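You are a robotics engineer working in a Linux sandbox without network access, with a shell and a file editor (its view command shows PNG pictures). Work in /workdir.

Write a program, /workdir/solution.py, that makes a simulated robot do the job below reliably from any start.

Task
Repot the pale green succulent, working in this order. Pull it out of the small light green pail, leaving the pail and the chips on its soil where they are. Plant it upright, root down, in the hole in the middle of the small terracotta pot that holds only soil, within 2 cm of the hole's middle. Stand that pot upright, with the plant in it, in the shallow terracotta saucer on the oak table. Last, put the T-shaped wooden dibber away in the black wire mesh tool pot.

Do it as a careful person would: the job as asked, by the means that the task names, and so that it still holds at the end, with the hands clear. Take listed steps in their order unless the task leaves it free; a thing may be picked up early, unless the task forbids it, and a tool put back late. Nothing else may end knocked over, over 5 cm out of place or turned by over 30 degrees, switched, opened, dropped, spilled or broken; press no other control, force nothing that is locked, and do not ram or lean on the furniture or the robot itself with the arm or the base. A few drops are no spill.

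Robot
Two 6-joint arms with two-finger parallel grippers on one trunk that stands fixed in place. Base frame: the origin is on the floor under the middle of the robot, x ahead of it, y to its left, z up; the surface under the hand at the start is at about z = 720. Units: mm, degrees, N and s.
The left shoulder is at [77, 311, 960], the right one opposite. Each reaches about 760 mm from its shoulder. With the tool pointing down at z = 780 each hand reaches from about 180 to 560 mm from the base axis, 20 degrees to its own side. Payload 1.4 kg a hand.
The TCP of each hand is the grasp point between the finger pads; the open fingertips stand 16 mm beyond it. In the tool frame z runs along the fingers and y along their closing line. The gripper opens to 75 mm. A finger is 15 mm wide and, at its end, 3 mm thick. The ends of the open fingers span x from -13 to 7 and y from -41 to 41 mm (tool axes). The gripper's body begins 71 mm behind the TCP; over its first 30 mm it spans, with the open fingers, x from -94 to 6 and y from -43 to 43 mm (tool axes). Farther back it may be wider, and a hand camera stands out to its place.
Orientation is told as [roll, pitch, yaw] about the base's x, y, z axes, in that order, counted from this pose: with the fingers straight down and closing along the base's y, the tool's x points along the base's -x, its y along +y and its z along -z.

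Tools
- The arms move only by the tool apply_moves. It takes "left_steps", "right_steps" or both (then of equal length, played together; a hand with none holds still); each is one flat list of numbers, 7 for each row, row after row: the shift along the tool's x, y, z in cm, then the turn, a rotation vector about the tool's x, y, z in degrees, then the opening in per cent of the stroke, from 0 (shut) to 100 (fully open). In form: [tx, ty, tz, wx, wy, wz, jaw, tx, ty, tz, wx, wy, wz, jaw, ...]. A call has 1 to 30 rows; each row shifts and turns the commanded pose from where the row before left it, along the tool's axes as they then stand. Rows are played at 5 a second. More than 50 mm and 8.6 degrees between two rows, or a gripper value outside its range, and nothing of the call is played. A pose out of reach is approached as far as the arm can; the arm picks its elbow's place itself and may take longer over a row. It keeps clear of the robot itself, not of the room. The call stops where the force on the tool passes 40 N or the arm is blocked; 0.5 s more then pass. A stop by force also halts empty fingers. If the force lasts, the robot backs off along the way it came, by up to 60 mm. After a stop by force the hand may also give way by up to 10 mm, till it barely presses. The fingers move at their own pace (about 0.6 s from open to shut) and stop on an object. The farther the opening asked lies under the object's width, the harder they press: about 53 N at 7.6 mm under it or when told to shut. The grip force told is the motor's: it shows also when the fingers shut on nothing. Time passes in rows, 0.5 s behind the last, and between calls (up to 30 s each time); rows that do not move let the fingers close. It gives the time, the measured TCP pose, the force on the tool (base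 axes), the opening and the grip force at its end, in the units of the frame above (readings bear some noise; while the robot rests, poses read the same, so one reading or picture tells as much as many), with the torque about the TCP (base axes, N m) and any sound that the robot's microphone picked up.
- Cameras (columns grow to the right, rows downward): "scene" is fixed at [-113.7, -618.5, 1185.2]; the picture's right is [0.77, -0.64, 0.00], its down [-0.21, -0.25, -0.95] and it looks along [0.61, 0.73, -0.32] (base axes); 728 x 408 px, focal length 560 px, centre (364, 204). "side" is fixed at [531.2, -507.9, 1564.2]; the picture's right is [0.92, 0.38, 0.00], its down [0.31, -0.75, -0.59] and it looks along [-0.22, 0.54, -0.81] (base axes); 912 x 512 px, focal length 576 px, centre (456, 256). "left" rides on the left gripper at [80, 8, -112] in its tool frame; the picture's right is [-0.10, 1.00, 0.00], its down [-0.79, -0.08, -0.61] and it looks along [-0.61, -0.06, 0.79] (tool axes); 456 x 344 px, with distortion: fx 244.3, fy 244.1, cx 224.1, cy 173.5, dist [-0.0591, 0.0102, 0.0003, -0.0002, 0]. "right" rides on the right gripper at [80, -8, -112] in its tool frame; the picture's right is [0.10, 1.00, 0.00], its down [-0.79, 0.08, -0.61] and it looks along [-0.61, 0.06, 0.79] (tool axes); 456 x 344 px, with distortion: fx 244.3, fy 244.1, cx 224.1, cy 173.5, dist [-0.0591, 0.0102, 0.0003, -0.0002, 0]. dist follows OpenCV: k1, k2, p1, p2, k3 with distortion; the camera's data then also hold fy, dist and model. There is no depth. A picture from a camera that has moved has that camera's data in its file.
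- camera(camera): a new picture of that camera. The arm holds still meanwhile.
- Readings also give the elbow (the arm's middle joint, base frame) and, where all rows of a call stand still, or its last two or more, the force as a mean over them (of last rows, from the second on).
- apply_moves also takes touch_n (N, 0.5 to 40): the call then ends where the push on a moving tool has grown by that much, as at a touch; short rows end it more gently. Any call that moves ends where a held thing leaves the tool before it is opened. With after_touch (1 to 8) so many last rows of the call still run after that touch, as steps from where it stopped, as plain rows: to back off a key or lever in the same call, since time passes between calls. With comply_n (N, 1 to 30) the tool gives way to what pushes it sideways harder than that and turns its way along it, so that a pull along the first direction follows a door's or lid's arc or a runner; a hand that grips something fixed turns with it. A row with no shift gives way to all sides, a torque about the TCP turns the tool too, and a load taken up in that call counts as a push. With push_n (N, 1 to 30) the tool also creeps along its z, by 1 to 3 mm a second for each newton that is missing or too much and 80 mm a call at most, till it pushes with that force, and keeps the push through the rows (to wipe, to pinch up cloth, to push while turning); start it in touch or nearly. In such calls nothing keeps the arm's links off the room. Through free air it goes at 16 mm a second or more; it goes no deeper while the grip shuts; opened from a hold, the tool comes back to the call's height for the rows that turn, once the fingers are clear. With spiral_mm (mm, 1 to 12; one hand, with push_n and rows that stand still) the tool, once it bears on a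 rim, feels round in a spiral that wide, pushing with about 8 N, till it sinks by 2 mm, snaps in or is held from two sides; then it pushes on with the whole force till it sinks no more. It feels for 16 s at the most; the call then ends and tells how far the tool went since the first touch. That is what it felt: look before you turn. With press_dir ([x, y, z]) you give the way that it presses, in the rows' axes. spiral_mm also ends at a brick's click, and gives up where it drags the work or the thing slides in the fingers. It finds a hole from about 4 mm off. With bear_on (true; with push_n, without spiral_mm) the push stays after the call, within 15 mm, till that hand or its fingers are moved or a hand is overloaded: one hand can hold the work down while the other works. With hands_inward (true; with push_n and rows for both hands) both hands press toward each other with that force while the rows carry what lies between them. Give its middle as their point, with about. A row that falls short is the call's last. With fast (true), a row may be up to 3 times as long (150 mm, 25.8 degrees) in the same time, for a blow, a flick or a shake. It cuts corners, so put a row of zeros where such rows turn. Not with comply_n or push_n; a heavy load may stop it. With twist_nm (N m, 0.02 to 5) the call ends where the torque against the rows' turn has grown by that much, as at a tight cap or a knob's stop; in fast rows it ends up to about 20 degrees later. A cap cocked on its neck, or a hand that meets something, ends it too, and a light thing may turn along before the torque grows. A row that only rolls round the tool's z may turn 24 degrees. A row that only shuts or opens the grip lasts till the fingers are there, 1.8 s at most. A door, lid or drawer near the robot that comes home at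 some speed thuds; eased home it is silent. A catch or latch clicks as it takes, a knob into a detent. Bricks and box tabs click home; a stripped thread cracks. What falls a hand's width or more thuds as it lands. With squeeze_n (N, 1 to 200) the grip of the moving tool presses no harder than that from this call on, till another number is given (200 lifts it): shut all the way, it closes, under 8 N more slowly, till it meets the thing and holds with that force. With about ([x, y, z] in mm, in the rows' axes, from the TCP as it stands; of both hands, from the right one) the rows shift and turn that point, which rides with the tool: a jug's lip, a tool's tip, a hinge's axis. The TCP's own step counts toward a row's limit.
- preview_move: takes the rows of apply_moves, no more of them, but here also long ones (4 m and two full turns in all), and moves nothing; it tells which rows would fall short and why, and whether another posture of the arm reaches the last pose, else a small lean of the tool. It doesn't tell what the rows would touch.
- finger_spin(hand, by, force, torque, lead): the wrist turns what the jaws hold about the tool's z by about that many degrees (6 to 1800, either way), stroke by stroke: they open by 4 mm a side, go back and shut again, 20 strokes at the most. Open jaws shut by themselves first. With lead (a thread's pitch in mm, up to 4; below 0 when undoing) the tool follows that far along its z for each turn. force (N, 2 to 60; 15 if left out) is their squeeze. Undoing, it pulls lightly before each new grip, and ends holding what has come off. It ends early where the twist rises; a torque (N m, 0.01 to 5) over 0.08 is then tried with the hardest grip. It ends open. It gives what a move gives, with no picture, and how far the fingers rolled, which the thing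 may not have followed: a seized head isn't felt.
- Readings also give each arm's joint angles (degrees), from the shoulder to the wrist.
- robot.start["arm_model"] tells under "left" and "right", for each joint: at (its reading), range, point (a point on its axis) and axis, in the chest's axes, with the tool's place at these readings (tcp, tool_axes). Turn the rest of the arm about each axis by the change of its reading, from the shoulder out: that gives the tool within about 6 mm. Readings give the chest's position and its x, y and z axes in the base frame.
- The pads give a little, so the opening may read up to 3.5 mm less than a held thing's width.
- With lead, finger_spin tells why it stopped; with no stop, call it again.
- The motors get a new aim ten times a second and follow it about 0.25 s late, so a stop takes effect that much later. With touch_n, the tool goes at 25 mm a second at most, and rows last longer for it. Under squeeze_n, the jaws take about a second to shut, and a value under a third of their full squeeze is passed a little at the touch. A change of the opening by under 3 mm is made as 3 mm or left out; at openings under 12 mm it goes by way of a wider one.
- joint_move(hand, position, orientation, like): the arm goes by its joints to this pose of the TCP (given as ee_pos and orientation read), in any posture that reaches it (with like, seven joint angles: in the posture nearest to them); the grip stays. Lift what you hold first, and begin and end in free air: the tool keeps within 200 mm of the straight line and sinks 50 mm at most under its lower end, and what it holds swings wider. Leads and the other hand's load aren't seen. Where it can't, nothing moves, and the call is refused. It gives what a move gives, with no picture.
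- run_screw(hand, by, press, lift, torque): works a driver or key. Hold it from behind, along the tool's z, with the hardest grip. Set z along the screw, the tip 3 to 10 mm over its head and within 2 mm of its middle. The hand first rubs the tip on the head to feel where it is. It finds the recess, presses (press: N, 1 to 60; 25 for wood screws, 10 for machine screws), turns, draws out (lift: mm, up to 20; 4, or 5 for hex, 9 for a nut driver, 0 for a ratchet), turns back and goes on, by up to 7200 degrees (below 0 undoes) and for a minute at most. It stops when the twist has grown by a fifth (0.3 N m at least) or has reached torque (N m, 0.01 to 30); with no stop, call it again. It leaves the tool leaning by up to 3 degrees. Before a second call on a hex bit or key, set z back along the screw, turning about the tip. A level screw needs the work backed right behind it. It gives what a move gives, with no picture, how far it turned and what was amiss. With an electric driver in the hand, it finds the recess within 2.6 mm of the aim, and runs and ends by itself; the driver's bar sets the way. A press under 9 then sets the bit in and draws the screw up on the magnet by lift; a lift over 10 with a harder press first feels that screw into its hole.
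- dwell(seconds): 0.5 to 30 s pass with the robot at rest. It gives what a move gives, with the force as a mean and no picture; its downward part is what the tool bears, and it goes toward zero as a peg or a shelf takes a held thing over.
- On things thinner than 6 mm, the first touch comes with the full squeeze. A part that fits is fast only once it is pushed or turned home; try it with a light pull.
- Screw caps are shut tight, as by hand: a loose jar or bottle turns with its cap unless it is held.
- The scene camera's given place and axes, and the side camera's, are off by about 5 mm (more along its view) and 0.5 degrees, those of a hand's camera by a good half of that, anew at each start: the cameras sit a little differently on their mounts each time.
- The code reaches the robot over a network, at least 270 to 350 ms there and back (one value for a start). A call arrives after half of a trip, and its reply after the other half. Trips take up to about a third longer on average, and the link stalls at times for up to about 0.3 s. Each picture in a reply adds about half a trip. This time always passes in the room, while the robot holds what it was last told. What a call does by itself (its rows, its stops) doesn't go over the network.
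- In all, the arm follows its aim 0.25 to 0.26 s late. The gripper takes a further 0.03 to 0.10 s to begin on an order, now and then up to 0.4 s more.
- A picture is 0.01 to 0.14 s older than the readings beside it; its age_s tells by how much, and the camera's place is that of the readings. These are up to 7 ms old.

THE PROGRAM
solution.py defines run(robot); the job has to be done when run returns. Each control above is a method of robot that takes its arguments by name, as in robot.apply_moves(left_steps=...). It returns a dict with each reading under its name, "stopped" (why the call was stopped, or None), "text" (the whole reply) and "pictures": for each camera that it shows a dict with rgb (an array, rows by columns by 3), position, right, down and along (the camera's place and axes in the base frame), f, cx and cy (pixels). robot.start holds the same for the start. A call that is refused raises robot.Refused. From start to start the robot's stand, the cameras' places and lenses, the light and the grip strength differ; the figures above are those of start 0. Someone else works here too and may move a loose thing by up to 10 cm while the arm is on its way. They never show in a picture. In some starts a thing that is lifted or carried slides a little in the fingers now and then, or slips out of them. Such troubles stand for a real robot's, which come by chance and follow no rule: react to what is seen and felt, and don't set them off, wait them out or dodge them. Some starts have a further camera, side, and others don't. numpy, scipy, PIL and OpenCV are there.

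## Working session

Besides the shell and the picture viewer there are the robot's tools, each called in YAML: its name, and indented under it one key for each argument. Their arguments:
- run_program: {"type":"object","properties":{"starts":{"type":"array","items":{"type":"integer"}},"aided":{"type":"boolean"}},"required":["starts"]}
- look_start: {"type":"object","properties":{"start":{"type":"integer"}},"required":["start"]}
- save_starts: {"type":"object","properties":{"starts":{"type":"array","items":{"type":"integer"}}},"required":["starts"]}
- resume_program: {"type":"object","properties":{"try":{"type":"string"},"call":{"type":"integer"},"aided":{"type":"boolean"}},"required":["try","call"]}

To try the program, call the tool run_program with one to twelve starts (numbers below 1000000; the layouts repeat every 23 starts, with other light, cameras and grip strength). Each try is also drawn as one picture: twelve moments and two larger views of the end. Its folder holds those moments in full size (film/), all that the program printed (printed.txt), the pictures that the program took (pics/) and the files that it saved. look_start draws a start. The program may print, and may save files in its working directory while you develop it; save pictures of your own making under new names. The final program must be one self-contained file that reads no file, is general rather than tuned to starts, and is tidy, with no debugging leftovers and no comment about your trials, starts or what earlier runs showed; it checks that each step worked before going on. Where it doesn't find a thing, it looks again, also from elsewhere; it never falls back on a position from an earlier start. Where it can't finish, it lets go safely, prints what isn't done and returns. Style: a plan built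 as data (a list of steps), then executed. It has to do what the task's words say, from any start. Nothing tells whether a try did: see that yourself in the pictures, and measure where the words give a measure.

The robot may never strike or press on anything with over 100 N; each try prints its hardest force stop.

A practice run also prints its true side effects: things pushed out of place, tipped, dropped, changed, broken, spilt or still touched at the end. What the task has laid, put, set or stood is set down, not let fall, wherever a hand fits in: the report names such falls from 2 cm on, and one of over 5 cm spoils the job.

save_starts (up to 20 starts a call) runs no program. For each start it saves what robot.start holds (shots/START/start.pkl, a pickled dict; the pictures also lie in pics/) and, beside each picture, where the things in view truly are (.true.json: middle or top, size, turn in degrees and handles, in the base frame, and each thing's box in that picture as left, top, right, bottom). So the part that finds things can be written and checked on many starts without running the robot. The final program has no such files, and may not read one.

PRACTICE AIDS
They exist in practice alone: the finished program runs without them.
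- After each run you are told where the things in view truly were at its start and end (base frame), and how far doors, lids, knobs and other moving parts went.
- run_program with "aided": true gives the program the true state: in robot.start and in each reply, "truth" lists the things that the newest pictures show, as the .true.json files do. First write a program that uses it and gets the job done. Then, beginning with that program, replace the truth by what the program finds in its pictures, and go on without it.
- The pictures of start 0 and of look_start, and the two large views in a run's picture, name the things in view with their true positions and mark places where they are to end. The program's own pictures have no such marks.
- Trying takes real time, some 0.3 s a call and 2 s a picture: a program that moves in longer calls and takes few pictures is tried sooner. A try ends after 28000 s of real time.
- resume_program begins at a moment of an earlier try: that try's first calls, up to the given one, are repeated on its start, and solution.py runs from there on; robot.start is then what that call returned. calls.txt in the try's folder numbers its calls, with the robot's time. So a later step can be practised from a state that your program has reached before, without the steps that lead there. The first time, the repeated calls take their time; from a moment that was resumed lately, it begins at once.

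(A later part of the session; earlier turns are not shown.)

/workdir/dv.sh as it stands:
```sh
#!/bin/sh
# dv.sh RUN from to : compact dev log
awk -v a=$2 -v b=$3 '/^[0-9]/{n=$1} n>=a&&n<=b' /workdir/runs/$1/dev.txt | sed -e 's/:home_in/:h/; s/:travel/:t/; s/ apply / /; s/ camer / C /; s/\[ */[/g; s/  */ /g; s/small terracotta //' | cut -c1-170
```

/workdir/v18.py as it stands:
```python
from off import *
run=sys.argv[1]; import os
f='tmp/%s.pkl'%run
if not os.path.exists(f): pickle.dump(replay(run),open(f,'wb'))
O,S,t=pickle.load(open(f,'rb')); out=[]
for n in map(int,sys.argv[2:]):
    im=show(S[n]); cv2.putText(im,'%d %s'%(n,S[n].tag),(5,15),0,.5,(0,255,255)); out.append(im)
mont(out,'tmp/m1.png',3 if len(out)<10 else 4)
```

```bash
cd /workdir && ./dv.sh 030_start0 30 140
```

```text
30 pull_plant:h:t:move l t63 [541.2 200.1 821.6] w46.0 f[4 0 -2]
31 pull_plant:h:shoot C l
 spot green pail [544.9 196.6 721.2]
 glide to [540.4 197. 796.4]
32 pull_plant:_g l t66 [540.2 197. 808.3] w46.0 f[0 0 3]
33 pull_plant:_g l t68 [540.3 196.9 796.7] w46.0 f[1 0 2]
34 pull_plant:grip l t70 [540.1 197.4 797.2] w46.0 f[-4 1 1]
35 pull_plant:grip l t73 [542.1 197.7 798.2] w22.0 f[0 0 1]
36 pull_plant:grip l t74 [542.1 197.8 798.3] w22.0 f[2 0 2]
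37 pull_plant:shift l t78 [543.1 197.9 837.9] w22.0 f[1 0 -2]
38 pull_plant:shoot C l pail(550,198,752,0,-90.0) plant(545,198,812,0,-82.0)
39 plant:h:t:move l t84 [398.2 -2.5 852.2] w22.0 f[0 1 2]
40 plant:h:shoot C l plant(399,-2,825,1,-150.0)
 spot pot [395.2 -1.7 721.2]
41 plant:h:t:move l t86 [397.7 -2.2 841.7] w22.0 f[1 0 2]
42 plant:h:shoot C l plant(399,-2,815,1,-150.0)
 spot pot [395.6 -1.8 721.2]
 root [-2. 2. 0.]
 glide to [399. -5.5 828.5]
43 plant:_g l t89 [396.5 -3.7 831.9] w22.0 f[-1 2 1]
44 plant:_g l t90 [396.6 -3.7 826.6] w22.0 f[-2 3 2]
45 plant:_g l t92 [400.2 -4.8 843.6] w22.0 f[-1 0 -2]
46 plant:_g l t94 [397.1 -5.2 834.1] w22.0 f[0 -1 2]
47 plant:_g l t96 [398.9 -5.6 828.1] w22.0 f[-1 0 1]
48 plant:lower l t97 [398.9 -6. 823.8] w22.0 f[0 -1 2]
49 plant:lower l t99 [398.4 -5.8 819.2] w22.0 f[1 -1 1]
50 plant:lower l t100 [397.9 -5.6 815. ] w22.0 f[-1 1 1]
51 plant:lower l t102 [398.8 -5.4 811.6] w22.0 f[-2 2 2]
52 plant:lower l t104 [398.7 -5.1 807.2] w22.0 f[0 0 2]
53 plant:lower l t105 [398.4 -5.3 806. ] w22.0 f[0 0 4]
54 plant:lower l t106 [398.7 -5.5 805.7] w22.0 f[-1 1 6]
55 plant:release l t108 [398.8 -5.5 806.6] w22.0 f[2 0 0]
56 plant:release l t109 [399.1 -5.6 806.5] w40.3 f[1 -1 1]
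57 plant:shift l t112 [399.7 -5.8 830.8] w40.3 f[0 0 -2]
58 plant:h:t:move l t114 [395.5 -0.8 861.4] w74.9 f[-4 4 -1]
59 plant:h:shoot C l plant(400,-5,780,0,-150.0)
 spot planted pot [396.7 -0.7 721.2]
 rosette (array([0.3, -1.2]), -33)
60 plant:park:t:move l t120 [279.2 331.6 1000.8] w74.9 f[0 -1 -2]
61 take_pot:h:t:move r t125 [368.3 -25.4 827.1] w74.9 f[-1 -1 3]
62 take_pot:h:shoot C r
 spot planted pot [397.7 2.2 721.2]
63 take_pot:h:t:move r t128 [368.6 -22.8 780.3] w74.9 f[-1 -1 2]
64 take_pot:h:shoot C r
 spot planted pot [397.8 2.5 721.2]
 glide to [395.5 0.5 781.2]
65 take_pot:_g r t132 [381.3 -11.6 781. ] w74.9 f[-3 -4 1]
66 take_pot:_g r t134 [396.1 1. 782.1] w74.9 f[-4 -4 1]
67 take_pot:shoot C r plant(401,-4,780,0,-148.0) pot(401,0,753,0,-88.0)
 spot planted pot [399.6 3. 721.2]
68 take_pot:grip r t136 [397.2 1.6 783.3] w74.9 f[1 1 0]
69 take_pot:grip r t139 [398.1 0.7 783.2] w70.3 f[3 2 1]
70 take_pot:grip r t140 [398.1 0.7 783.2] w70.3 f[3 2 1]
71 take_pot:shift r t142 [392.8 -3.2 822.5] w70.3 f[0 0 -4]
72 take_pot:shoot C r plant(395,-8,818,2,-147.0) pot(394,-4,791,2,-87.0)
73 stand_pot:h:t:move r t146 [330.3 -164.5 827. ] w70.3 f[2 2 -4]
74 stand_pot:h:shoot C r plant(331,-168,824,1,-161.0) pot(331,-164,797,1,-102.0)
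 spot saucer [338.2 -158.9 721.2]
75 stand_pot:move r t149 [333.2 -163. 794.9] w70.3 f[-3 0 0]
76 stand_pot:lower r t150 [334. -163. 791.3] w70.3 f[0 1 -1]
77 stand_pot:lower r t152 [334.1 -162.9 790.5] w70.3 f[3 1 3]
78 stand_pot:lower r t154 [334.1 -163.1 790.2] w70.3 f[0 1 7]
79 stand_pot:shoot C r plant(335,-166,788,1,-162.0) pot(335,-162,761,1,-102.0)
80 stand_pot:release r t156 [334.2 -163.3 790.6] w70.3 f[0 2 -1]
81 stand_pot:release r t157 [335. -162.7 790.7] w74.9 f[1 2 0]
82 stand_pot:shift r t159 [307.5 -176.2 804.6] w74.9 f[2 2 -2]
83 stand_pot:shift r t162 [307.5 -175.7 856. ] w74.9 f[0 -1 -2]
84 stand_pot:shoot C r plant(335,-166,788,0,-162.0) pot(335,-162,761,0,-102.0)
 spot planted pot [340.2 -156.4 721.2]
85 take_dibber:h:t:move r t169 [475.4 -161.1 880.9] w74.9 f[-6 0 1]
86 take_dibber:h:t:move r t171 [476.5 -162.5 805.2] w74.9 f[0 0 2]
87 take_dibber:h:shoot C r
 spot dibber [479.3 -188.8 728.2]
88 take_dibber:set_jaw r t174 [476.5 -162.7 804.7] w26.2 f[0 1 3]
 glide to [478.8 -160.5 742.6]
89 take_dibber:_g r t178 [481.8 -160.6 759.9] w26.2 f[-3 -1 1]
90 take_dibber:_g r t181 [483. -160.1 745.2] w26.2 f[0 0 2]
91 take_dibber:_g r t183 [480.2 -159.8 772.6] w26.2 f[1 0 -2]
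92 take_dibber:_g r t185 [478.7 -161.6 757.7] w26.2 f[-1 0 2]
93 take_dibber:_g r t188 [477.5 -161.1 741.4] w26.2 f[-2 0 2]
94 take_dibber:lower r t189 [476.7 -161. 737.4] w26.2 f[-2 -2 3]
95 take_dibber:lower r t191 [477. -161. 736.5] w26.2 f[-1 -1 2]
96 take_dibber:lower r t192 [476.8 -160.6 736.1] w26.2 f[-4 -2 5]
97 take_dibber:shoot C r dib(490,-77,726,1,-89.0)
98 take_dibber:grip r t194 [476.8 -160.6 736.8] w26.2 f[-1 0 1]
99 take_dibber:grip r t197 [477.3 -161. 737. ] w0.0 f[-2 0 1]
100 take_dibber:grip r t198 [477.3 -161. 737. ] w0.0 f[-2 0 0]
 TROUBLE the dibber isn't held right
```

```bash
cd /workdir; ./dv.sh 030_start1 26 140; rm -f tmp/m1.png; python v18.py 030_start1 27 29 31 33 35 37
```

```text
26 survey:move l t49 [419.1 171.7 949.6] w75.0 f[-6 3 -2]
27 survey:shoot C l
 spot green pail None
 spot green pail None
 spot green pail None
 spot green pail None
 spot green pail None
 spot green pail None
 spot pot None
 spot pot None
 spot pot None
 spot pot None
 spot pot None
 spot pot None
 spot saucer None
 spot saucer None
 spot saucer None
 spot saucer None
 spot saucer None
 spot saucer None
 spot mesh pot None
 spot mesh pot None
 spot mesh pot None
 spot mesh pot None
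 spot mesh pot None
 spot mesh pot None
 spot dibber None
 spot dibber None
 spot dibber None
 spot dibber None
 spot dibber None
 spot dibber None
28 pull_plant:h:search:t:move l t63 [327.4 330.4 1001.4] w75.0 f[4 -1 1]
29 pull_plant:h:search:shoot C l
 spot green pail None
30 pull_plant:h:search:t:move l t66 [339.7 149.9 997.9] w75.0 f[-4 3 -4]
31 pull_plant:h:search:shoot C l
 spot green pail None
32 pull_plant:h:search:t:move l t70 [340.4 -0.7 1000.4] w75.0 f[-4 3 -3]
33 pull_plant:h:search:shoot C l
 spot green pail None
34 pull_plant:h:search:t:move l t72 [378.3 1.1 928.4] w75.0 f[4 -5 2]
35 pull_plant:h:search:shoot C l
 spot green pail None
36 pull_plant:h:search:t:move l t76 [359.6 40.1 936.7] w75.0 f[1 -1 1]
37 pull_plant:h:search:shoot C l
 spot green pail None
38 pull_plant:h:search:t:move l t80 [422.4 170.6 953.6] w75.0 f[2 0 2]
39 pull_plant:h:search:shoot C l
 spot green pail None
 TROUBLE the green pail is nowhere to be seen
```

View /workdir/tmp/m1.png

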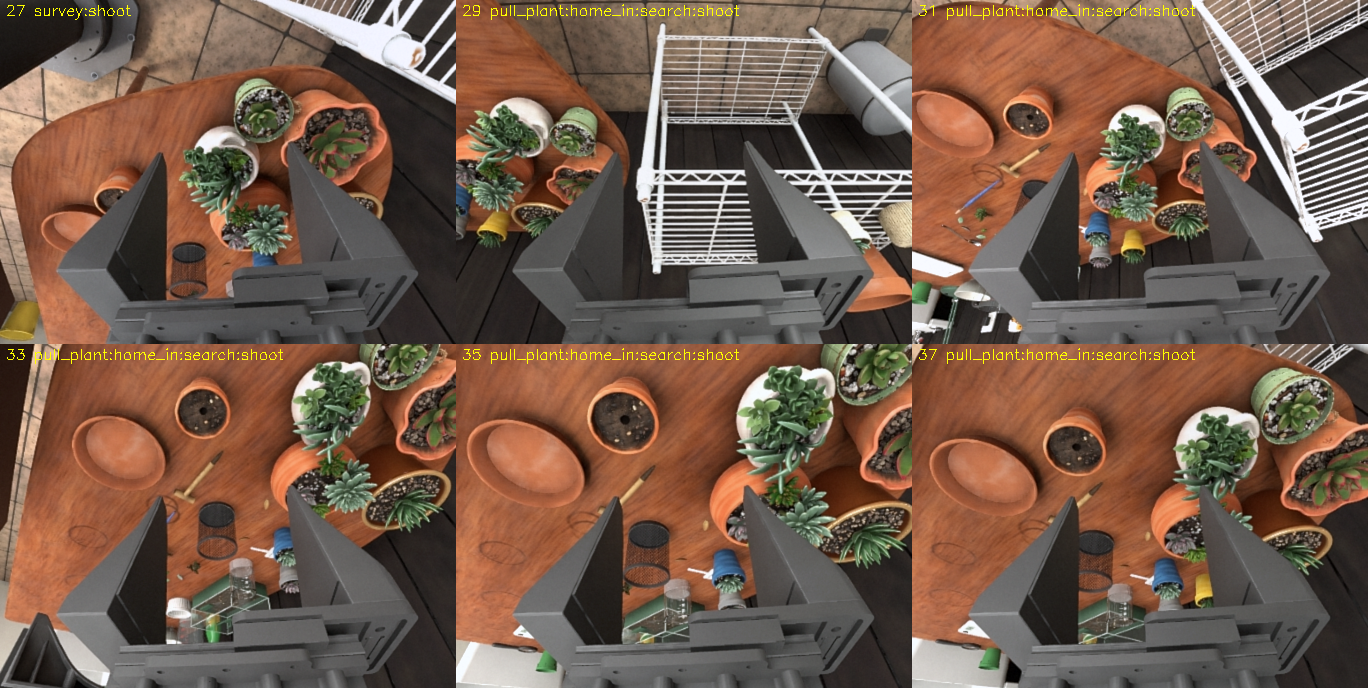

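```bash
cd /workdir && wc -l src/*.py && cat src/p1*.py src/p2*.py
```

```text
  119 src/p1_geometry.py
  253 src/p2_camera.py
  186 src/p3_things.py
   78 src/p4_shapes.py
  199 src/p5_arm.py
  249 src/p6_job.py
 1084 total
"""Repot the succulent, stand its pot in the saucer and put the dibber away.

Lengths are in mm and angles in degrees; poses are 4 x 4 matrices in the base frame.
The arms' readings are some degrees off, so each arm first calibrates itself from the
pictures of its own camera. Every thing is then measured again just before it is touched.
"""
import contextlib
import itertools
from dataclasses import dataclass

import cv2
import numpy as np
from scipy import ndimage
from scipy.optimize import least_squares
from scipy.spatial.transform import Rotation

# ------------------------------------------------------------------------------ geometry

UP = np.array([0.0, 0.0, 1.0])
FINGERS_DOWN = np.diag([-1.0, 1.0, -1.0])


def unit(v):
    return v / np.maximum(np.linalg.norm(v, axis=-1, keepdims=True), 1e-9)


def turn(vector):
    """The rotation matrix of a rotation vector."""
    return cv2.Rodrigues(np.radians(np.asarray(vector, float)))[0]


def turn_of(matrix):
    return Rotation.from_matrix(matrix).as_rotvec(degrees=True)


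def heading(angle):
    return np.array([np.cos(np.radians(angle)), np.sin(np.radians(angle)), 0.0])


def bearing(vector):
    return np.degrees(np.arctan2(vector[1], vector[0]))


def pose(position=(0.0, 0.0, 0.0), axes=np.eye(3)):
    frame = np.eye(4)
    frame[:3, :3], frame[:3, 3] = axes, position
    return frame


def inverse(frame):
    return pose(-frame[:3, :3].T @ frame[:3, 3], frame[:3, :3].T)


def carry(frame, points):
    return np.asarray(points, float) @ frame[:3, :3].T + frame[:3, 3]


def moved(frame, shift):
    return pose(frame[:3, 3] + shift, frame[:3, :3])


def subdivided(frames, length, angle):
    """The poses after the first along straight lines through frames, in steps no larger than given."""
    steps = []
    for before, after in zip(frames, frames[1:]):
        shift, swing = after[:3, 3] - before[:3, 3], turn_of(after[:3, :3] @ before[:3, :3].T)
        count = 1 + int(max(np.linalg.norm(shift) / length, np.linalg.norm(swing) / angle))
        steps += [pose(before[:3, 3] + share * shift, turn(share * swing) @ before[:3, :3])
                  for share in np.arange(1, count + 1) / count]
    return steps


def tool_axes(azimuth, lean=0.0, roll=0.0):
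    """Fingers down, rolled about the vertical, then leant so that they point toward azimuth."""
    return turn(UP * azimuth) @ turn([0, -lean, 0]) @ turn(UP * roll) @ FINGERS_DOWN


class Chain:
    """Forward and inverse kinematics of one arm, in terms of its joint readings."""

    def __init__(self, start, side):
        model = start["arm_model"][side]
        chest = pose(start["chest position"], np.array(start["chest axes"]).T)
        self.used = [i for i, (low, high) in enumerate(model["range"]) if high > low]
        self.home = np.array(model["at"])[self.used]
        self.limits = np.array(model["range"])[self.used]
        self.points = carry(chest, model["point"])[self.used]
        self.axes = unit(np.array(model["axis"])[self.used] @ chest[:3, :3].T)
        axes = Rotation.from_matrix(np.array(model["tool_axes"]).T).as_matrix()
        self.tool = chest @ pose(model["tcp"], axes)

    def links(self, joints):
        """The tool's pose, and each joint's axis and a point on it."""
        frame, axes, points = np.eye(4), [], []
        for axis, point, angle in zip(self.axes, self.points, joints - self.home):
            axes.append(frame[:3, :3] @ axis)
            points.append(carry(frame, point))
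            rotation = turn(axis * angle)
            frame = frame @ pose(point - rotation @ point, rotation)
        return frame @ self.tool, np.array(axes), np.array(points)

    def forward(self, joints):
        return self.links(joints)[0]

    def solve(self, target, joints, margin=0.0):
        """The joints nearest to a pose, and how far they leave the tool from it."""
        low, high = self.limits[:, 0] + margin, self.limits[:, 1] - margin
        for _ in range(40):
            frame, axes, points = self.links(joints)
            error = np.r_[target[:3, 3] - frame[:3, 3],
                          3 * turn_of(target[:3, :3] @ frame[:3, :3].T)]
            if np.abs(error).max() < 0.01:
                break
            slopes = np.c_[np.radians(np.cross(axes, frame[:3, 3] - points)), 3 * axes].T
            step = np.linalg.solve(slopes.T @ slopes + 0.02 * np.eye(6), slopes.T @ error)
            joints = np.clip(joints + step * min(1, 20 / np.abs(step).max()), low, high)
        return joints, np.abs(error).max()


# ------------------------------------------------------------------------------ hand cameras

# The outline of a finger: z in the tool frame, its thickness there, and x of its slanted back.
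FINGER_FRONT = 7.0
FINGER_Z = np.array([14, 10, 5, 0, -5, -10, -15, -20, -25, -30, -35, -40, -45, -50.0])
FINGER_THICKNESS = np.array([2.2, 3.4, 4.3, 5.2, 6.1, 6.9, 8.3, 10.3, 12.4, 14.4, 16.5, 18.6, 20.7, 22.6])
FINGER_BACK = np.array([-4.3, -8.4, -12.7, -16.6, -20.3, -23.0, -26.5, -28.9, -32.7, -36.5])
FINGERTIP = 16.0
STROKE = 75.0

# Mixes of red, green and blue.
BRIGHT = (0.5, 0.35, 0.15)
RED = (1.0, 0.0, 0.0)
WARM = (1.0, 0.0, -1.0)
GREEN = (-0.5, 1.0, -0.5)
YELLOW = (0.5, 0.5, -1.0)


def finger_outlines(opening):
    """The edges that the hand's camera sees against the room, with the way out of the finger."""
    back_z = FINGER_Z[:len(FINGER_BACK)]
    for side in (-1, 1):
        front = np.broadcast_arrays(FINGER_FRONT, side * (opening / 2 + FINGER_THICKNESS), FINGER_Z)
        yield np.stack(front, 1), side
        yield np.stack(np.broadcast_arrays(FINGER_BACK, side * opening / 2, back_z), 1), -side


class Optics:
    """What is known of one arm's errors: joint offsets, shift of its foot and camera mount."""

    # The usual size of: six joint offsets, the foot's shift, the camera's turn on its mount.
    SPREAD = np.array([0.7, 1.0, 0.6, 4.0, 1.5, 2.5, 2.5, 2.5, 2.5, 0.3, 0.3, 0.4])

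    def __init__(self, start, side):
        self.chain = Chain(start, side)
        self.told_mount = inverse(self.chain.tool) @ camera_pose(start["pictures"][side])
        self.mount_shift = np.zeros(3)
        self.set_errors(np.zeros(12))

    def set_errors(self, errors):
        self.errors, self.offsets = errors, errors[:6]
        ahead = np.array([0.0, 30.0, 80.0, 70.0, 90.0, 0.0])
        drift = self.chain.forward(ahead + self.offsets) - self.chain.forward(ahead)
        self.foot = pose(errors[6:9] - drift[:3, 3])

    def mount(self):
        axes = turn(self.errors[9:]) @ self.told_mount[:3, :3]
        return pose(self.told_mount[:3, 3] + self.mount_shift, axes)

    def tool_at(self, joints):
        """Where the tool truly is at these joint readings."""
        return self.foot @ self.chain.forward(joints + self.offsets)

    def joints_for(self, target, near, margin=0.0):
        joints, miss = self.chain.solve(inverse(self.foot) @ target, near + self.offsets, margin)
        return joints - self.offsets, miss


def camera_pose(picture):
    axes = np.array([picture["right"], picture["down"], picture["along"]]).T
    return pose(picture["position"], Rotation.from_matrix(axes).as_matrix())


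class Shot:
    """A picture of a hand's camera, white-balanced on the grey gripper."""

    def __init__(self, picture, optics, joints, opening):
        self.optics, self.opening = optics, opening
        self.focal = np.array([picture["f"], picture.get("fy", picture["f"])])
        self.centre = np.array([picture["cx"], picture["cy"]])
        self.distortion = np.array(picture.get("dist", np.zeros(5)), float)
        told = camera_pose(picture) @ inverse(optics.told_mount)
        self.joints = optics.chain.solve(told, joints)[0]
        self.rgb = picture["rgb"].astype(np.float32)
        self.locate()
        body = self.fill(self.project_tool(list(itertools.product([0], [-25, 25], [-75, -95]))))
        grey = np.median(self.rgb[body > 0], axis=0)
        self.rgb *= grey.mean() / grey
        self.mask_gripper()

    def locate(self):
        self.tool = self.optics.tool_at(self.joints)
        self.camera = self.tool @ self.optics.mount()
        self.eye = self.camera[:3, 3]

    def mask_gripper(self):
        """Sets self.free: where the picture shows the room and not the gripper."""
        half = self.opening / 2
        parts = [list(itertools.product([10, -30], [-max(half + 28, 52), max(half + 28, 52)], [-60, -95]))]
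        for side in (-1, 1):
            tip = [(7, half, 17), (7, half + 3, 17), (-4, half, 16)]
            waist = [(7, half, -12), (7, half + 7.5, -12), (-25, half, -12)]
            foot = [(7, half, -60), (7, half + 27, -60), (-62, half, -60)]
            parts += [np.array(corners) * [1, side, 1] for corners in (tip + waist, waist + foot)]
        hidden = np.max([self.fill(self.project_tool(part)) for part in parts], axis=0)
        self.free = 1 - cv2.dilate(hidden, np.ones((7, 7), np.uint8))
        self.free[:2] = self.free[-2:] = self.free[:, :2] = self.free[:, -2:] = 0

    def mask_held(self, points):
        self.free[self.fill(self.project_tool(points)) > 0] = 0

    def fill(self, pixels):
        hull = cv2.convexHull(np.round(pixels).astype(np.int32))
        return cv2.fillConvexPoly(np.zeros(self.rgb.shape[:2], np.uint8), hull, 1)

    def pixels(self, points):
        """Where points given in the camera's frame appear."""
        flat = np.clip(points[..., :2] / np.maximum(points[..., 2:], 1.0), -1.8, 1.8)
        x, y = flat[..., 0], flat[..., 1]
        k1, k2, p1, p2, k3 = self.distortion
        r2 = x * x + y * y
        gain = 1 + r2 * (k1 + r2 * (k2 + r2 * k3))
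        bent = [x * gain + 2 * p1 * x * y + p2 * (r2 + 2 * x * x),
                y * gain + 2 * p2 * x * y + p1 * (r2 + 2 * y * y)]
        return np.stack(bent, -1) * self.focal + self.centre

    def project(self, points):
        return self.pixels(carry(inverse(self.camera), points))

    def project_tool(self, points):
        return self.pixels(carry(inverse(self.optics.mount()), points))

    def rays(self, pixels):
        """Unit directions through pixels, in the camera's frame."""
        lens = np.array([[self.focal[0], 0, self.centre[0]], [0, self.focal[1], self.centre[1]], [0, 0, 1]])
        flat = cv2.undistortPoints(np.asarray(pixels, float).reshape(-1, 1, 2), lens, self.distortion)[:, 0]
        return unit(np.c_[flat, np.ones(len(flat))])

    def on_plane(self, pixels, height):
        rays = self.rays(pixels) @ self.camera[:3, :3].T
        return self.eye + rays * ((height - self.eye[2]) / np.minimum(rays[:, 2:], -0.05))

    def aim_point(self, height):
        """The middle of what the shot shows of a level plane."""
        return self.on_plane([self.centre * [1, 0.7]], height)[0]

    def channel(self, mix):
        return self.rgb @ np.float32(mix)

    def sees(self, pixels):
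        return sample(self.free, pixels, cv2.INTER_NEAREST) > 0


def sample(image, pixels, method=cv2.INTER_LINEAR):
    grid = np.float32(pixels).reshape(-1, pixels.shape[-2], 2)
    return cv2.remap(image, grid, None, method).reshape(pixels.shape[:-1] + image.shape[2:])


def find_edges(image, pixels, normals, reach):
    """Along each normal, the place within reach where the image rises most, and that rise."""
    steps = np.arange(-reach - 3, reach + 3.1, 0.5)
    profile = sample(image, pixels[:, None] + steps[:, None] * normals[:, None], cv2.INTER_CUBIC)
    slope = 2 * ndimage.gaussian_filter1d(profile, 1.6, order=1)[:, 5:-5]
    steps = steps[5:-5]
    best = 1 + (slope * np.exp(-0.5 * (steps / (1.2 * reach)) ** 2))[:, 1:-1].argmax(1)
    before, peak, after = (slope[np.arange(len(best)), best + k] for k in (-1, 0, 1))
    nudge = np.clip(0.5 * (after - before) / np.maximum(2 * peak - before - after, 1e-3), -1, 1)
    return pixels + (steps[best] + 0.5 * nudge)[:, None] * normals, peak


def calibrate_mount(optics, shots):
    """Shifts the camera on its mount till the fingers' outline falls where the pictures show it."""
    shots = [shot for shot in shots if shot.opening > STROKE - 5]
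    for reach in (14, 8, 4, 2.5, 2):
        points, found, normals = [], [], []
        for shot in shots:
            warm = shot.channel(WARM)
            for outline, way in finger_outlines(shot.opening):
                pixels = shot.project_tool(outline)
                normal = unit(np.gradient(pixels, axis=0)[:, ::-1] * [1, -1])
                normal *= way * np.sign(normal[:, :1])
                edge, rise = find_edges(warm, pixels, normal, reach)
                clear = (rise > 8) & (np.abs(sample(warm, edge - 4 * normal)) < 15)
                points.append(outline[clear])
                found.append(edge[clear])
                normals.append(normal[clear])
        points, found, normals = map(np.concatenate, (points, found, normals))

        def misses(shift):
            optics.mount_shift = shift
            return np.r_[((shots[0].project_tool(points) - found) * normals).sum(1), shift / 10]

        optics.mount_shift = least_squares(misses, optics.mount_shift, loss="cauchy", f_scale=reach / 5).x


def keypoints(shot):
    """Rays to the picture's distinct spots, and their descriptions."""
    grey = np.clip(shot.channel(BRIGHT), 0, 255).astype(np.uint8)
    grey, free = (cv2.resize(image, None, fx=1.5, fy=1.5) for image in (grey, shot.free))
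    free = cv2.erode(free, np.ones((9, 9), np.uint8))
    spots, looks = cv2.SIFT_create(1500, contrastThreshold=0.012).detectAndCompute(grey, free)
    pixels = (np.array([spot.pt for spot in spots]) + 0.25) / 1.5 - 0.5
    return shot.rays(pixels), np.sqrt(looks / looks.sum(1, keepdims=True))


def match_spots(shots):
    """Pairs of rays to the same spot: index and ray of the one shot, index and ray of the other."""
    spots = [keypoints(shot) for shot in shots]
    matches = []
    for i, j in itertools.combinations(range(len(shots)), 2):
        if np.linalg.norm(shots[i].eye - shots[j].eye) < 25:
            continue
        likeness = spots[i][1] @ spots[j][1].T
        partner = likeness.argmax(1)
        second, first = np.partition(likeness, -2, axis=1)[:, -2:].T
        sure = (likeness.argmax(0)[partner] == np.arange(len(partner))) & (1 - first < 0.6 * (1 - second))
        if sure.sum() >= 12:
            matches.append((np.full(sure.sum(), i), spots[i][0][sure],
                            np.full(sure.sum(), j), spots[j][0][partner[sure]]))
    return [np.concatenate(column) for column in zip(*matches)]


def cross_rays(shots, matches):
    """Where matched rays come closest, by how many pixels they miss, and their parallax."""
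    i, ray_i, j, ray_j = matches
    cameras = np.array([shot.camera for shot in shots])
    a, b = (np.einsum("nij,nj->ni", cameras[k, :3, :3], ray) for k, ray in ((i, ray_i), (j, ray_j)))
    base = cameras[j, :3, 3] - cameras[i, :3, 3]
    across = np.cross(a, b)
    lever = np.sqrt((np.cross(base, a) ** 2).sum(1) + (np.cross(base, b) ** 2).sum(1))
    miss = shots[0].focal[0] * (across * base).sum(1) / lever
    distance = (np.cross(base, b) * across).sum(1) / np.maximum((across ** 2).sum(1), 1e-9)
    return cameras[i, :3, 3] + a * distance[:, None], miss, np.linalg.norm(across, axis=1)


def calibrate_joints(optics, shots):
    """Finds both arms' errors from spots seen in several shots. Returns those spots' places."""
    matches = match_spots(shots)

    def misses(scaled, tolerance):
        for each, part in zip(optics, scaled.reshape(len(optics), -1)):
            each.set_errors(part * Optics.SPREAD)
        for shot in shots:
            shot.locate()
        miss = cross_rays(shots, matches)[1] / tolerance
        return np.r_[0.5 * np.sign(miss) * np.sqrt(np.log1p(miss ** 2)), scaled]

    scaled = np.concatenate([each.errors / Optics.SPREAD for each in optics])
    for tolerance in (6.0, 2.0, 0.7):
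        scaled = least_squares(misses, scaled, args=(tolerance,), max_nfev=12, ftol=1e-4).x
    misses(scaled, 1.0)
    places, miss, parallax = cross_rays(shots, matches)
    return places[(np.abs(miss) < 0.8) & (parallax > 0.15)]


def table_height(spots):
    """The height of the level on which the spots cover the widest area."""
    spots = spots[spots[:, 2] > 400]
    levels = np.abs(spots[:, 2] - spots[:, 2, None]) < 6
    widest = max(levels, key=lambda level: len(np.unique(spots[level, :2] // 30, axis=0)))
    return np.median(spots[np.abs(spots[:, 2] - np.median(spots[widest, 2])) < 6, 2])
```

```bash
cd /workdir && cat src/p3*.py src/p4*.py
```

```text
# ------------------------------------------------------------------------------ finding things

# Colours as ranges of redness (100 log R/G) and yellowness (100 log G/B).
TERRACOTTA = ((28, 90), (16, 80))
SOIL = ((10, 33), (4, 29))
BLACK = ((-10, 16), (-10, 12))
PALE_GREEN = ((-25, 15), (18, 55))
LEAF = ((-45, 2), (30, 110))
ROSETTE = ((-45, 8), (28, 120))
PALE_WOOD = ((5, 36), (28, 70))

LEAF_HEIGHT = 63.0
ARM_RANGE = 700.0


def has_colour(rgb, colour):
    logs = 100 * np.log(rgb + 4)
    (red_low, red_high), (yellow_low, yellow_high) = colour
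    red, yellow = logs[..., 0] - logs[..., 1], logs[..., 1] - logs[..., 2]
    return (red > red_low) & (red < red_high) & (yellow > yellow_low) & (yellow < yellow_high)


@dataclass(frozen=True)
class Edge:
    """One side of a ring of round wire; arc counts from the point nearest to the camera."""
    radius: float
    height: float
    side: float  # half the wire's thickness: above 0 its outer side, below 0 its inner side
    arc: tuple
    mix: tuple
    sign: int  # 1 where the mix grows outward, -1 where it falls
    contrast: float


@dataclass(frozen=True)
class Patch:
    """A ring-shaped area, and the least share of it that has a colour."""
    radii: tuple
    height: float
    colour: tuple
    share: float
    arc: tuple = (0, 180)


@dataclass(frozen=True)
class Vessel:
    name: str
    radius: float
    height: float
    edges: tuple
    patches: tuple

    def find(self, shot, table):
        found = find_vessel(shot, self, table)
        return found and pose(found[0])


PAIL = Vessel("green pail", 38, 57,
              (Edge(35.8, 57, -1.0, (0, 75), GREEN, 1, 3), Edge(36.9, 57, 1.0, (70, 180), GREEN, -1, 4)),
              (Patch((0, 10), 62, LEAF, 0.5), Patch((35.5, 37), 56, PALE_GREEN, 0.4)))
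POT = Vessel("small terracotta pot", 36, 66,
             (Edge(34, 64, -2.0, (0, 95), RED, 1, 10), Edge(34, 64, 2.0, (70, 180), RED, -1, 4)),
             (Patch((8, 24), 56, SOIL, 0.7), Patch((33.5, 35), 65, TERRACOTTA, 0.6)))
PLANTED_POT = Vessel("planted pot", 36, 66, (POT.edges[0], Edge(34, 64, 2.0, (70, 130), RED, -1, 4)),
                     (Patch((0, 12), 72, LEAF, 0.4), POT.patches[1]))
SAUCER = Vessel("saucer", 75, 28,
                (Edge(72.2, 27, -2.5, (0, 180), RED, 1, 1.5), Edge(72.2, 27, 2.5, (50, 180), RED, -1, 2)),
                (Patch((40, 72), 20, TERRACOTTA, 0.6),))
MESH_POT = Vessel("mesh pot", 40, 98,
                  (Edge(38.5, 94, -2.0, (60, 180), WARM, -1, 3), Edge(39.5, 94, 2.0, (60, 180), WARM, 1, 3),
                   Edge(40, 0, 1.0, (0, 100), WARM, 1, 5)),
                  (Patch((0, 30), 3, BLACK, 0.6),))


def ring_angles(arc, facing, step=5):
    half = np.arange(arc[0] + step / 2, arc[1], step)
    angles = np.radians(facing + np.r_[half, -half])
    return np.c_[np.cos(angles), np.sin(angles), np.zeros(len(angles))]


def edge_pixels(shot, edge, foot, spokes):
    """Where an edge of a vessel standing at foot appears, and its outward normals."""
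    points = foot + edge.radius * spokes + edge.height * UP
    pixels = shot.project(points)
    along = shot.project(points + np.cross(UP, spokes)) - pixels
    normals = unit(along[:, ::-1] * [1, -1])
    normals *= np.sign((normals * (shot.project(points + spokes) - pixels)).sum(1, keepdims=True))
    scale = shot.focal[0] / ((points - shot.eye) @ shot.camera[:3, 2])
    return pixels + normals * (edge.side * scale)[:, None], normals


def fit_vessel(shot, vessel, foot):
    """Moves a vessel's foot till its edges lie on the picture's. Returns it and the share that fit."""
    foot, start = np.array(foot, float), np.array(foot, float)
    spokes = [ring_angles(edge.arc, bearing(shot.eye - foot)) for edge in vessel.edges]
    images = [edge.sign * shot.channel(edge.mix) for edge in vessel.edges]

    def outline(place):
        parts = [edge_pixels(shot, edge, place, each) for edge, each in zip(vessel.edges, spokes)]
        return [np.concatenate(column) for column in zip(*parts)]

    for reach in (5, 3, 2, 2):
        found, clear, seen = [], [], []
        for edge, each, image in zip(vessel.edges, spokes, images):
            pixels, normals = edge_pixels(shot, edge, foot, each)
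            places, rise = find_edges(image, pixels, normals, reach)
            found.append(places)
            seen.append(shot.sees(pixels))
            clear.append(seen[-1] & (rise > edge.contrast))
        found, clear, seen = map(np.concatenate, (found, clear, seen))
        if clear.sum() < 15:
            return foot, 0.0
        normals = outline(foot)[1]

        def misses(place):
            return np.r_[((outline(place)[0] - found) * normals).sum(1)[clear], (place - start) / 20]

        foot = least_squares(misses, foot, loss="cauchy", f_scale=reach / 5, max_nfev=8).x
    return foot, (np.abs(misses(foot)[:-3]) < 1.0).sum() / max(seen.sum(), 0.5 * len(seen))


def colours_match(shot, vessel, foot):
    for patch in vessel.patches:
        spokes = ring_angles(patch.arc, bearing(shot.eye - foot), 10)
        points = foot + patch.height * UP + np.linspace(*patch.radii, 5)[:, None, None] * spokes
        pixels = shot.project(points)
        seen = shot.sees(pixels)
        if seen.mean() < 0.15 or has_colour(sample(shot.rgb, pixels)[seen], patch.colour).mean() < patch.share:
            return False
    return True


class TopView:
    """A shot redrawn as a map of a level plane."""

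    def __init__(self, shot, middle, span, cell):
        self.shot, self.cell = shot, cell
        steps = np.arange(-span, span, cell)
        self.xy = np.stack(np.meshgrid(middle[0] + steps, middle[1] + steps, indexing="ij"), -1)

    def pixels(self, height):
        return self.shot.project(np.dstack([self.xy, np.full(self.xy.shape[:2], height)]))

    def ring(self, inner, outer):
        """A ring's weights, and the rows' and columns' part of its outward direction."""
        steps = np.arange(-np.ceil(outer / self.cell) - 1, np.ceil(outer / self.cell) + 2) * self.cell
        rows, columns = np.meshgrid(steps, steps, indexing="ij")
        radius = np.maximum(np.hypot(rows, columns), 1e-6)
        weights = np.clip(1 + np.minimum(radius - inner, outer - radius) / self.cell, 0, 1)
        return weights / weights.sum(), rows / radius, columns / radius


def vessel_candidates(view, vessel, table):
    """Places where the vessel's rings and colours both show."""
    score = 0.0
    for edge in vessel.edges:
        pixels = view.pixels(table + edge.height)
        image = sample(edge.sign * view.shot.channel(edge.mix), pixels)
        slopes = np.gradient(cv2.GaussianBlur(image, (0, 0), 0.7))
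        gain = view.shot.sees(pixels) / (np.hypot(*slopes) + edge.contrast)
        weights, *outward = view.ring(edge.radius + edge.side, edge.radius + edge.side)
        score += sum(cv2.filter2D(slope * gain, -1, weights * part, borderType=cv2.BORDER_CONSTANT)
                     for slope, part in zip(slopes, outward)) / len(vessel.edges)
    for patch in vessel.patches:
        pixels = view.pixels(table + patch.height)
        coloured = has_colour(sample(view.shot.rgb, pixels), patch.colour) & view.shot.sees(pixels)
        share = cv2.filter2D(np.float32(coloured), -1, view.ring(*patch.radii)[0])
        score *= np.minimum(1, share / (0.7 * patch.share))
    score *= np.linalg.norm(view.xy, axis=-1) < ARM_RANGE
    peaks = (score == ndimage.maximum_filter(score, 9)) & (score > 0.08)
    return [np.r_[xy, table] for xy in view.xy[peaks][np.argsort(-score[peaks])[:4]]]


def find_vessel(shot, vessel, table):
    """The foot of the vessel if the shot shows it, and how well it fits; else None."""
    view = TopView(shot, shot.aim_point(table), 1.1 * (shot.eye[2] - table), 2.5)
    best = None
    for guess in vessel_candidates(view, vessel, table):
        foot, fit = fit_vessel(shot, vessel, guess)
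        standing = abs(foot[2] - table) < 4 + 0.03 * np.linalg.norm(foot - shot.eye)
        if standing and fit > (best[1] if best else 0.55) and colours_match(shot, vessel, foot):
            sight = foot + vessel.height * UP - shot.eye
            best = foot + sight * (table - foot[2]) / sight[2], fit
    return best


# The dibber, counted from the middle of its handle along the shaft.
HANDLE_LENGTH, HANDLE_RADIUS, PALE_SHAFT, DIBBER_LENGTH = 45.0, 7.0, 101.0, 130.0


def blobs(view, height, colour, where=True):
    """The areas of a colour on a level plane as arrays of points, the largest first."""
    pixels = view.pixels(height)
    rgb = sample(view.shot.rgb, pixels, cv2.INTER_CUBIC).clip(0, 255)
    mask = has_colour(rgb, colour) & (rgb[..., 1] > 25) & view.shot.sees(pixels) & where
    mask = ndimage.binary_fill_holes(ndimage.binary_opening(mask, iterations=2))
    labels = ndimage.label(mask)[0]
    return [view.xy[labels == 1 + k] for k in np.argsort(-np.bincount(labels.ravel())[1:])[:8]]


class Dibber:
    name = "dibber"

    def find(self, shot, table):
        """The pose of the lying dibber, with x from the handle's middle to the tip; else None."""
        view = TopView(shot, shot.aim_point(table), shot.eye[2] - table, 1.0)
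        for points in blobs(view, table + HANDLE_RADIUS, PALE_WOOD):
            if not 1000 < len(points) < 2400:
                continue
            middle = points.mean(0)
            way = np.linalg.svd(points - middle, full_matrices=False)[2][0]
            way *= np.sign((((points - middle) @ way) ** 3).sum())
            along, across = (points - middle) @ way, (points - middle) @ [-way[1], way[0]]
            handle = along < along.min() + 2 * HANDLE_RADIUS
            arms = np.abs(across) > 10
            if (abs(np.ptp(along) - PALE_SHAFT - HANDLE_RADIUS) < 14 and abs(np.ptp(across[handle]) - HANDLE_LENGTH) < 9
                    and handle[arms].mean() > 0.75):
                place = middle + way * along[arms].mean()
                return pose([*place, table + HANDLE_RADIUS], turn(UP * bearing(way)))
        return None


DIBBER = Dibber()


# The rosette's outline from above: bearing and radius of its tips and notches. Toward bearing 0
# lies the side on which the fingers get in between the leaves.
OUTLINE = np.array([(13, 23), (42, 16), (63, 22), (82, 19), (112, 24), (149, 15), (190, 26), (221, 16),
                    (254, 24), (280, 12), (321, 27), (352, 17)])


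def find_rosette(shot, foot, height):
    """The frame of the upright succulent, relative to the foot of its vessel; else None."""
    view = TopView(shot, foot, 36, 0.4)
    on_soil = shot.eye[:2] + (view.xy - shot.eye[:2]) * (1 + 12 / (shot.eye[2] - foot[2] - height))
    inside = np.maximum(*(np.linalg.norm(xy - foot[:2], axis=-1) for xy in (view.xy, on_soil))) < 34
    found = blobs(view, foot[2] + height, ROSETTE, inside)
    if not found or len(found[0]) * view.cell ** 2 < 800:
        return None
    middle = found[0].mean(0)
    spokes = (found[0] - middle).T
    radii = np.zeros(180)
    np.maximum.at(radii, np.int32(bearing(spokes) // 2), np.hypot(*spokes))
    likeness = [np.corrcoef(radii, np.interp(np.arange(1, 360, 2) - angle, *OUTLINE.T, period=360))[0, 1]
                for angle in range(360)]
    return pose([*middle - foot[:2], 0], turn(UP * np.argmax(likeness))) if max(likeness) > 0.7 else None


def sight_root(shots, load_pose):
    """How far the held root's tip lies from load_pose on its level; None unless it is plain to see.

    The root is what shows yellow in all shots, while the dark soil passes behind it."""
    steps = np.arange(-16, 16.1, 0.5)
    ahead, across = np.meshgrid(steps, steps, indexing="ij")
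    points = carry(load_pose, np.dstack([ahead, across, 0 * ahead]))
    image = np.min([sample(shot.channel(YELLOW), shot.project_tool(points)) for shot in shots], axis=0)
    window = np.s_[18:43, 18:47]
    tip = np.clip(3.5 - np.hypot(np.minimum(ahead[window], 0), across[window]), -1, 1)
    likeness = cv2.matchTemplate(image, np.float32(tip), cv2.TM_CCOEFF_NORMED)
    best = np.unravel_index(likeness.argmax(), likeness.shape)
    offset = np.array([ahead[best] - ahead[window][0, 0], across[best] - across[window][0, 0], 0])
    return offset if likeness.max() > 0.7 else None
```

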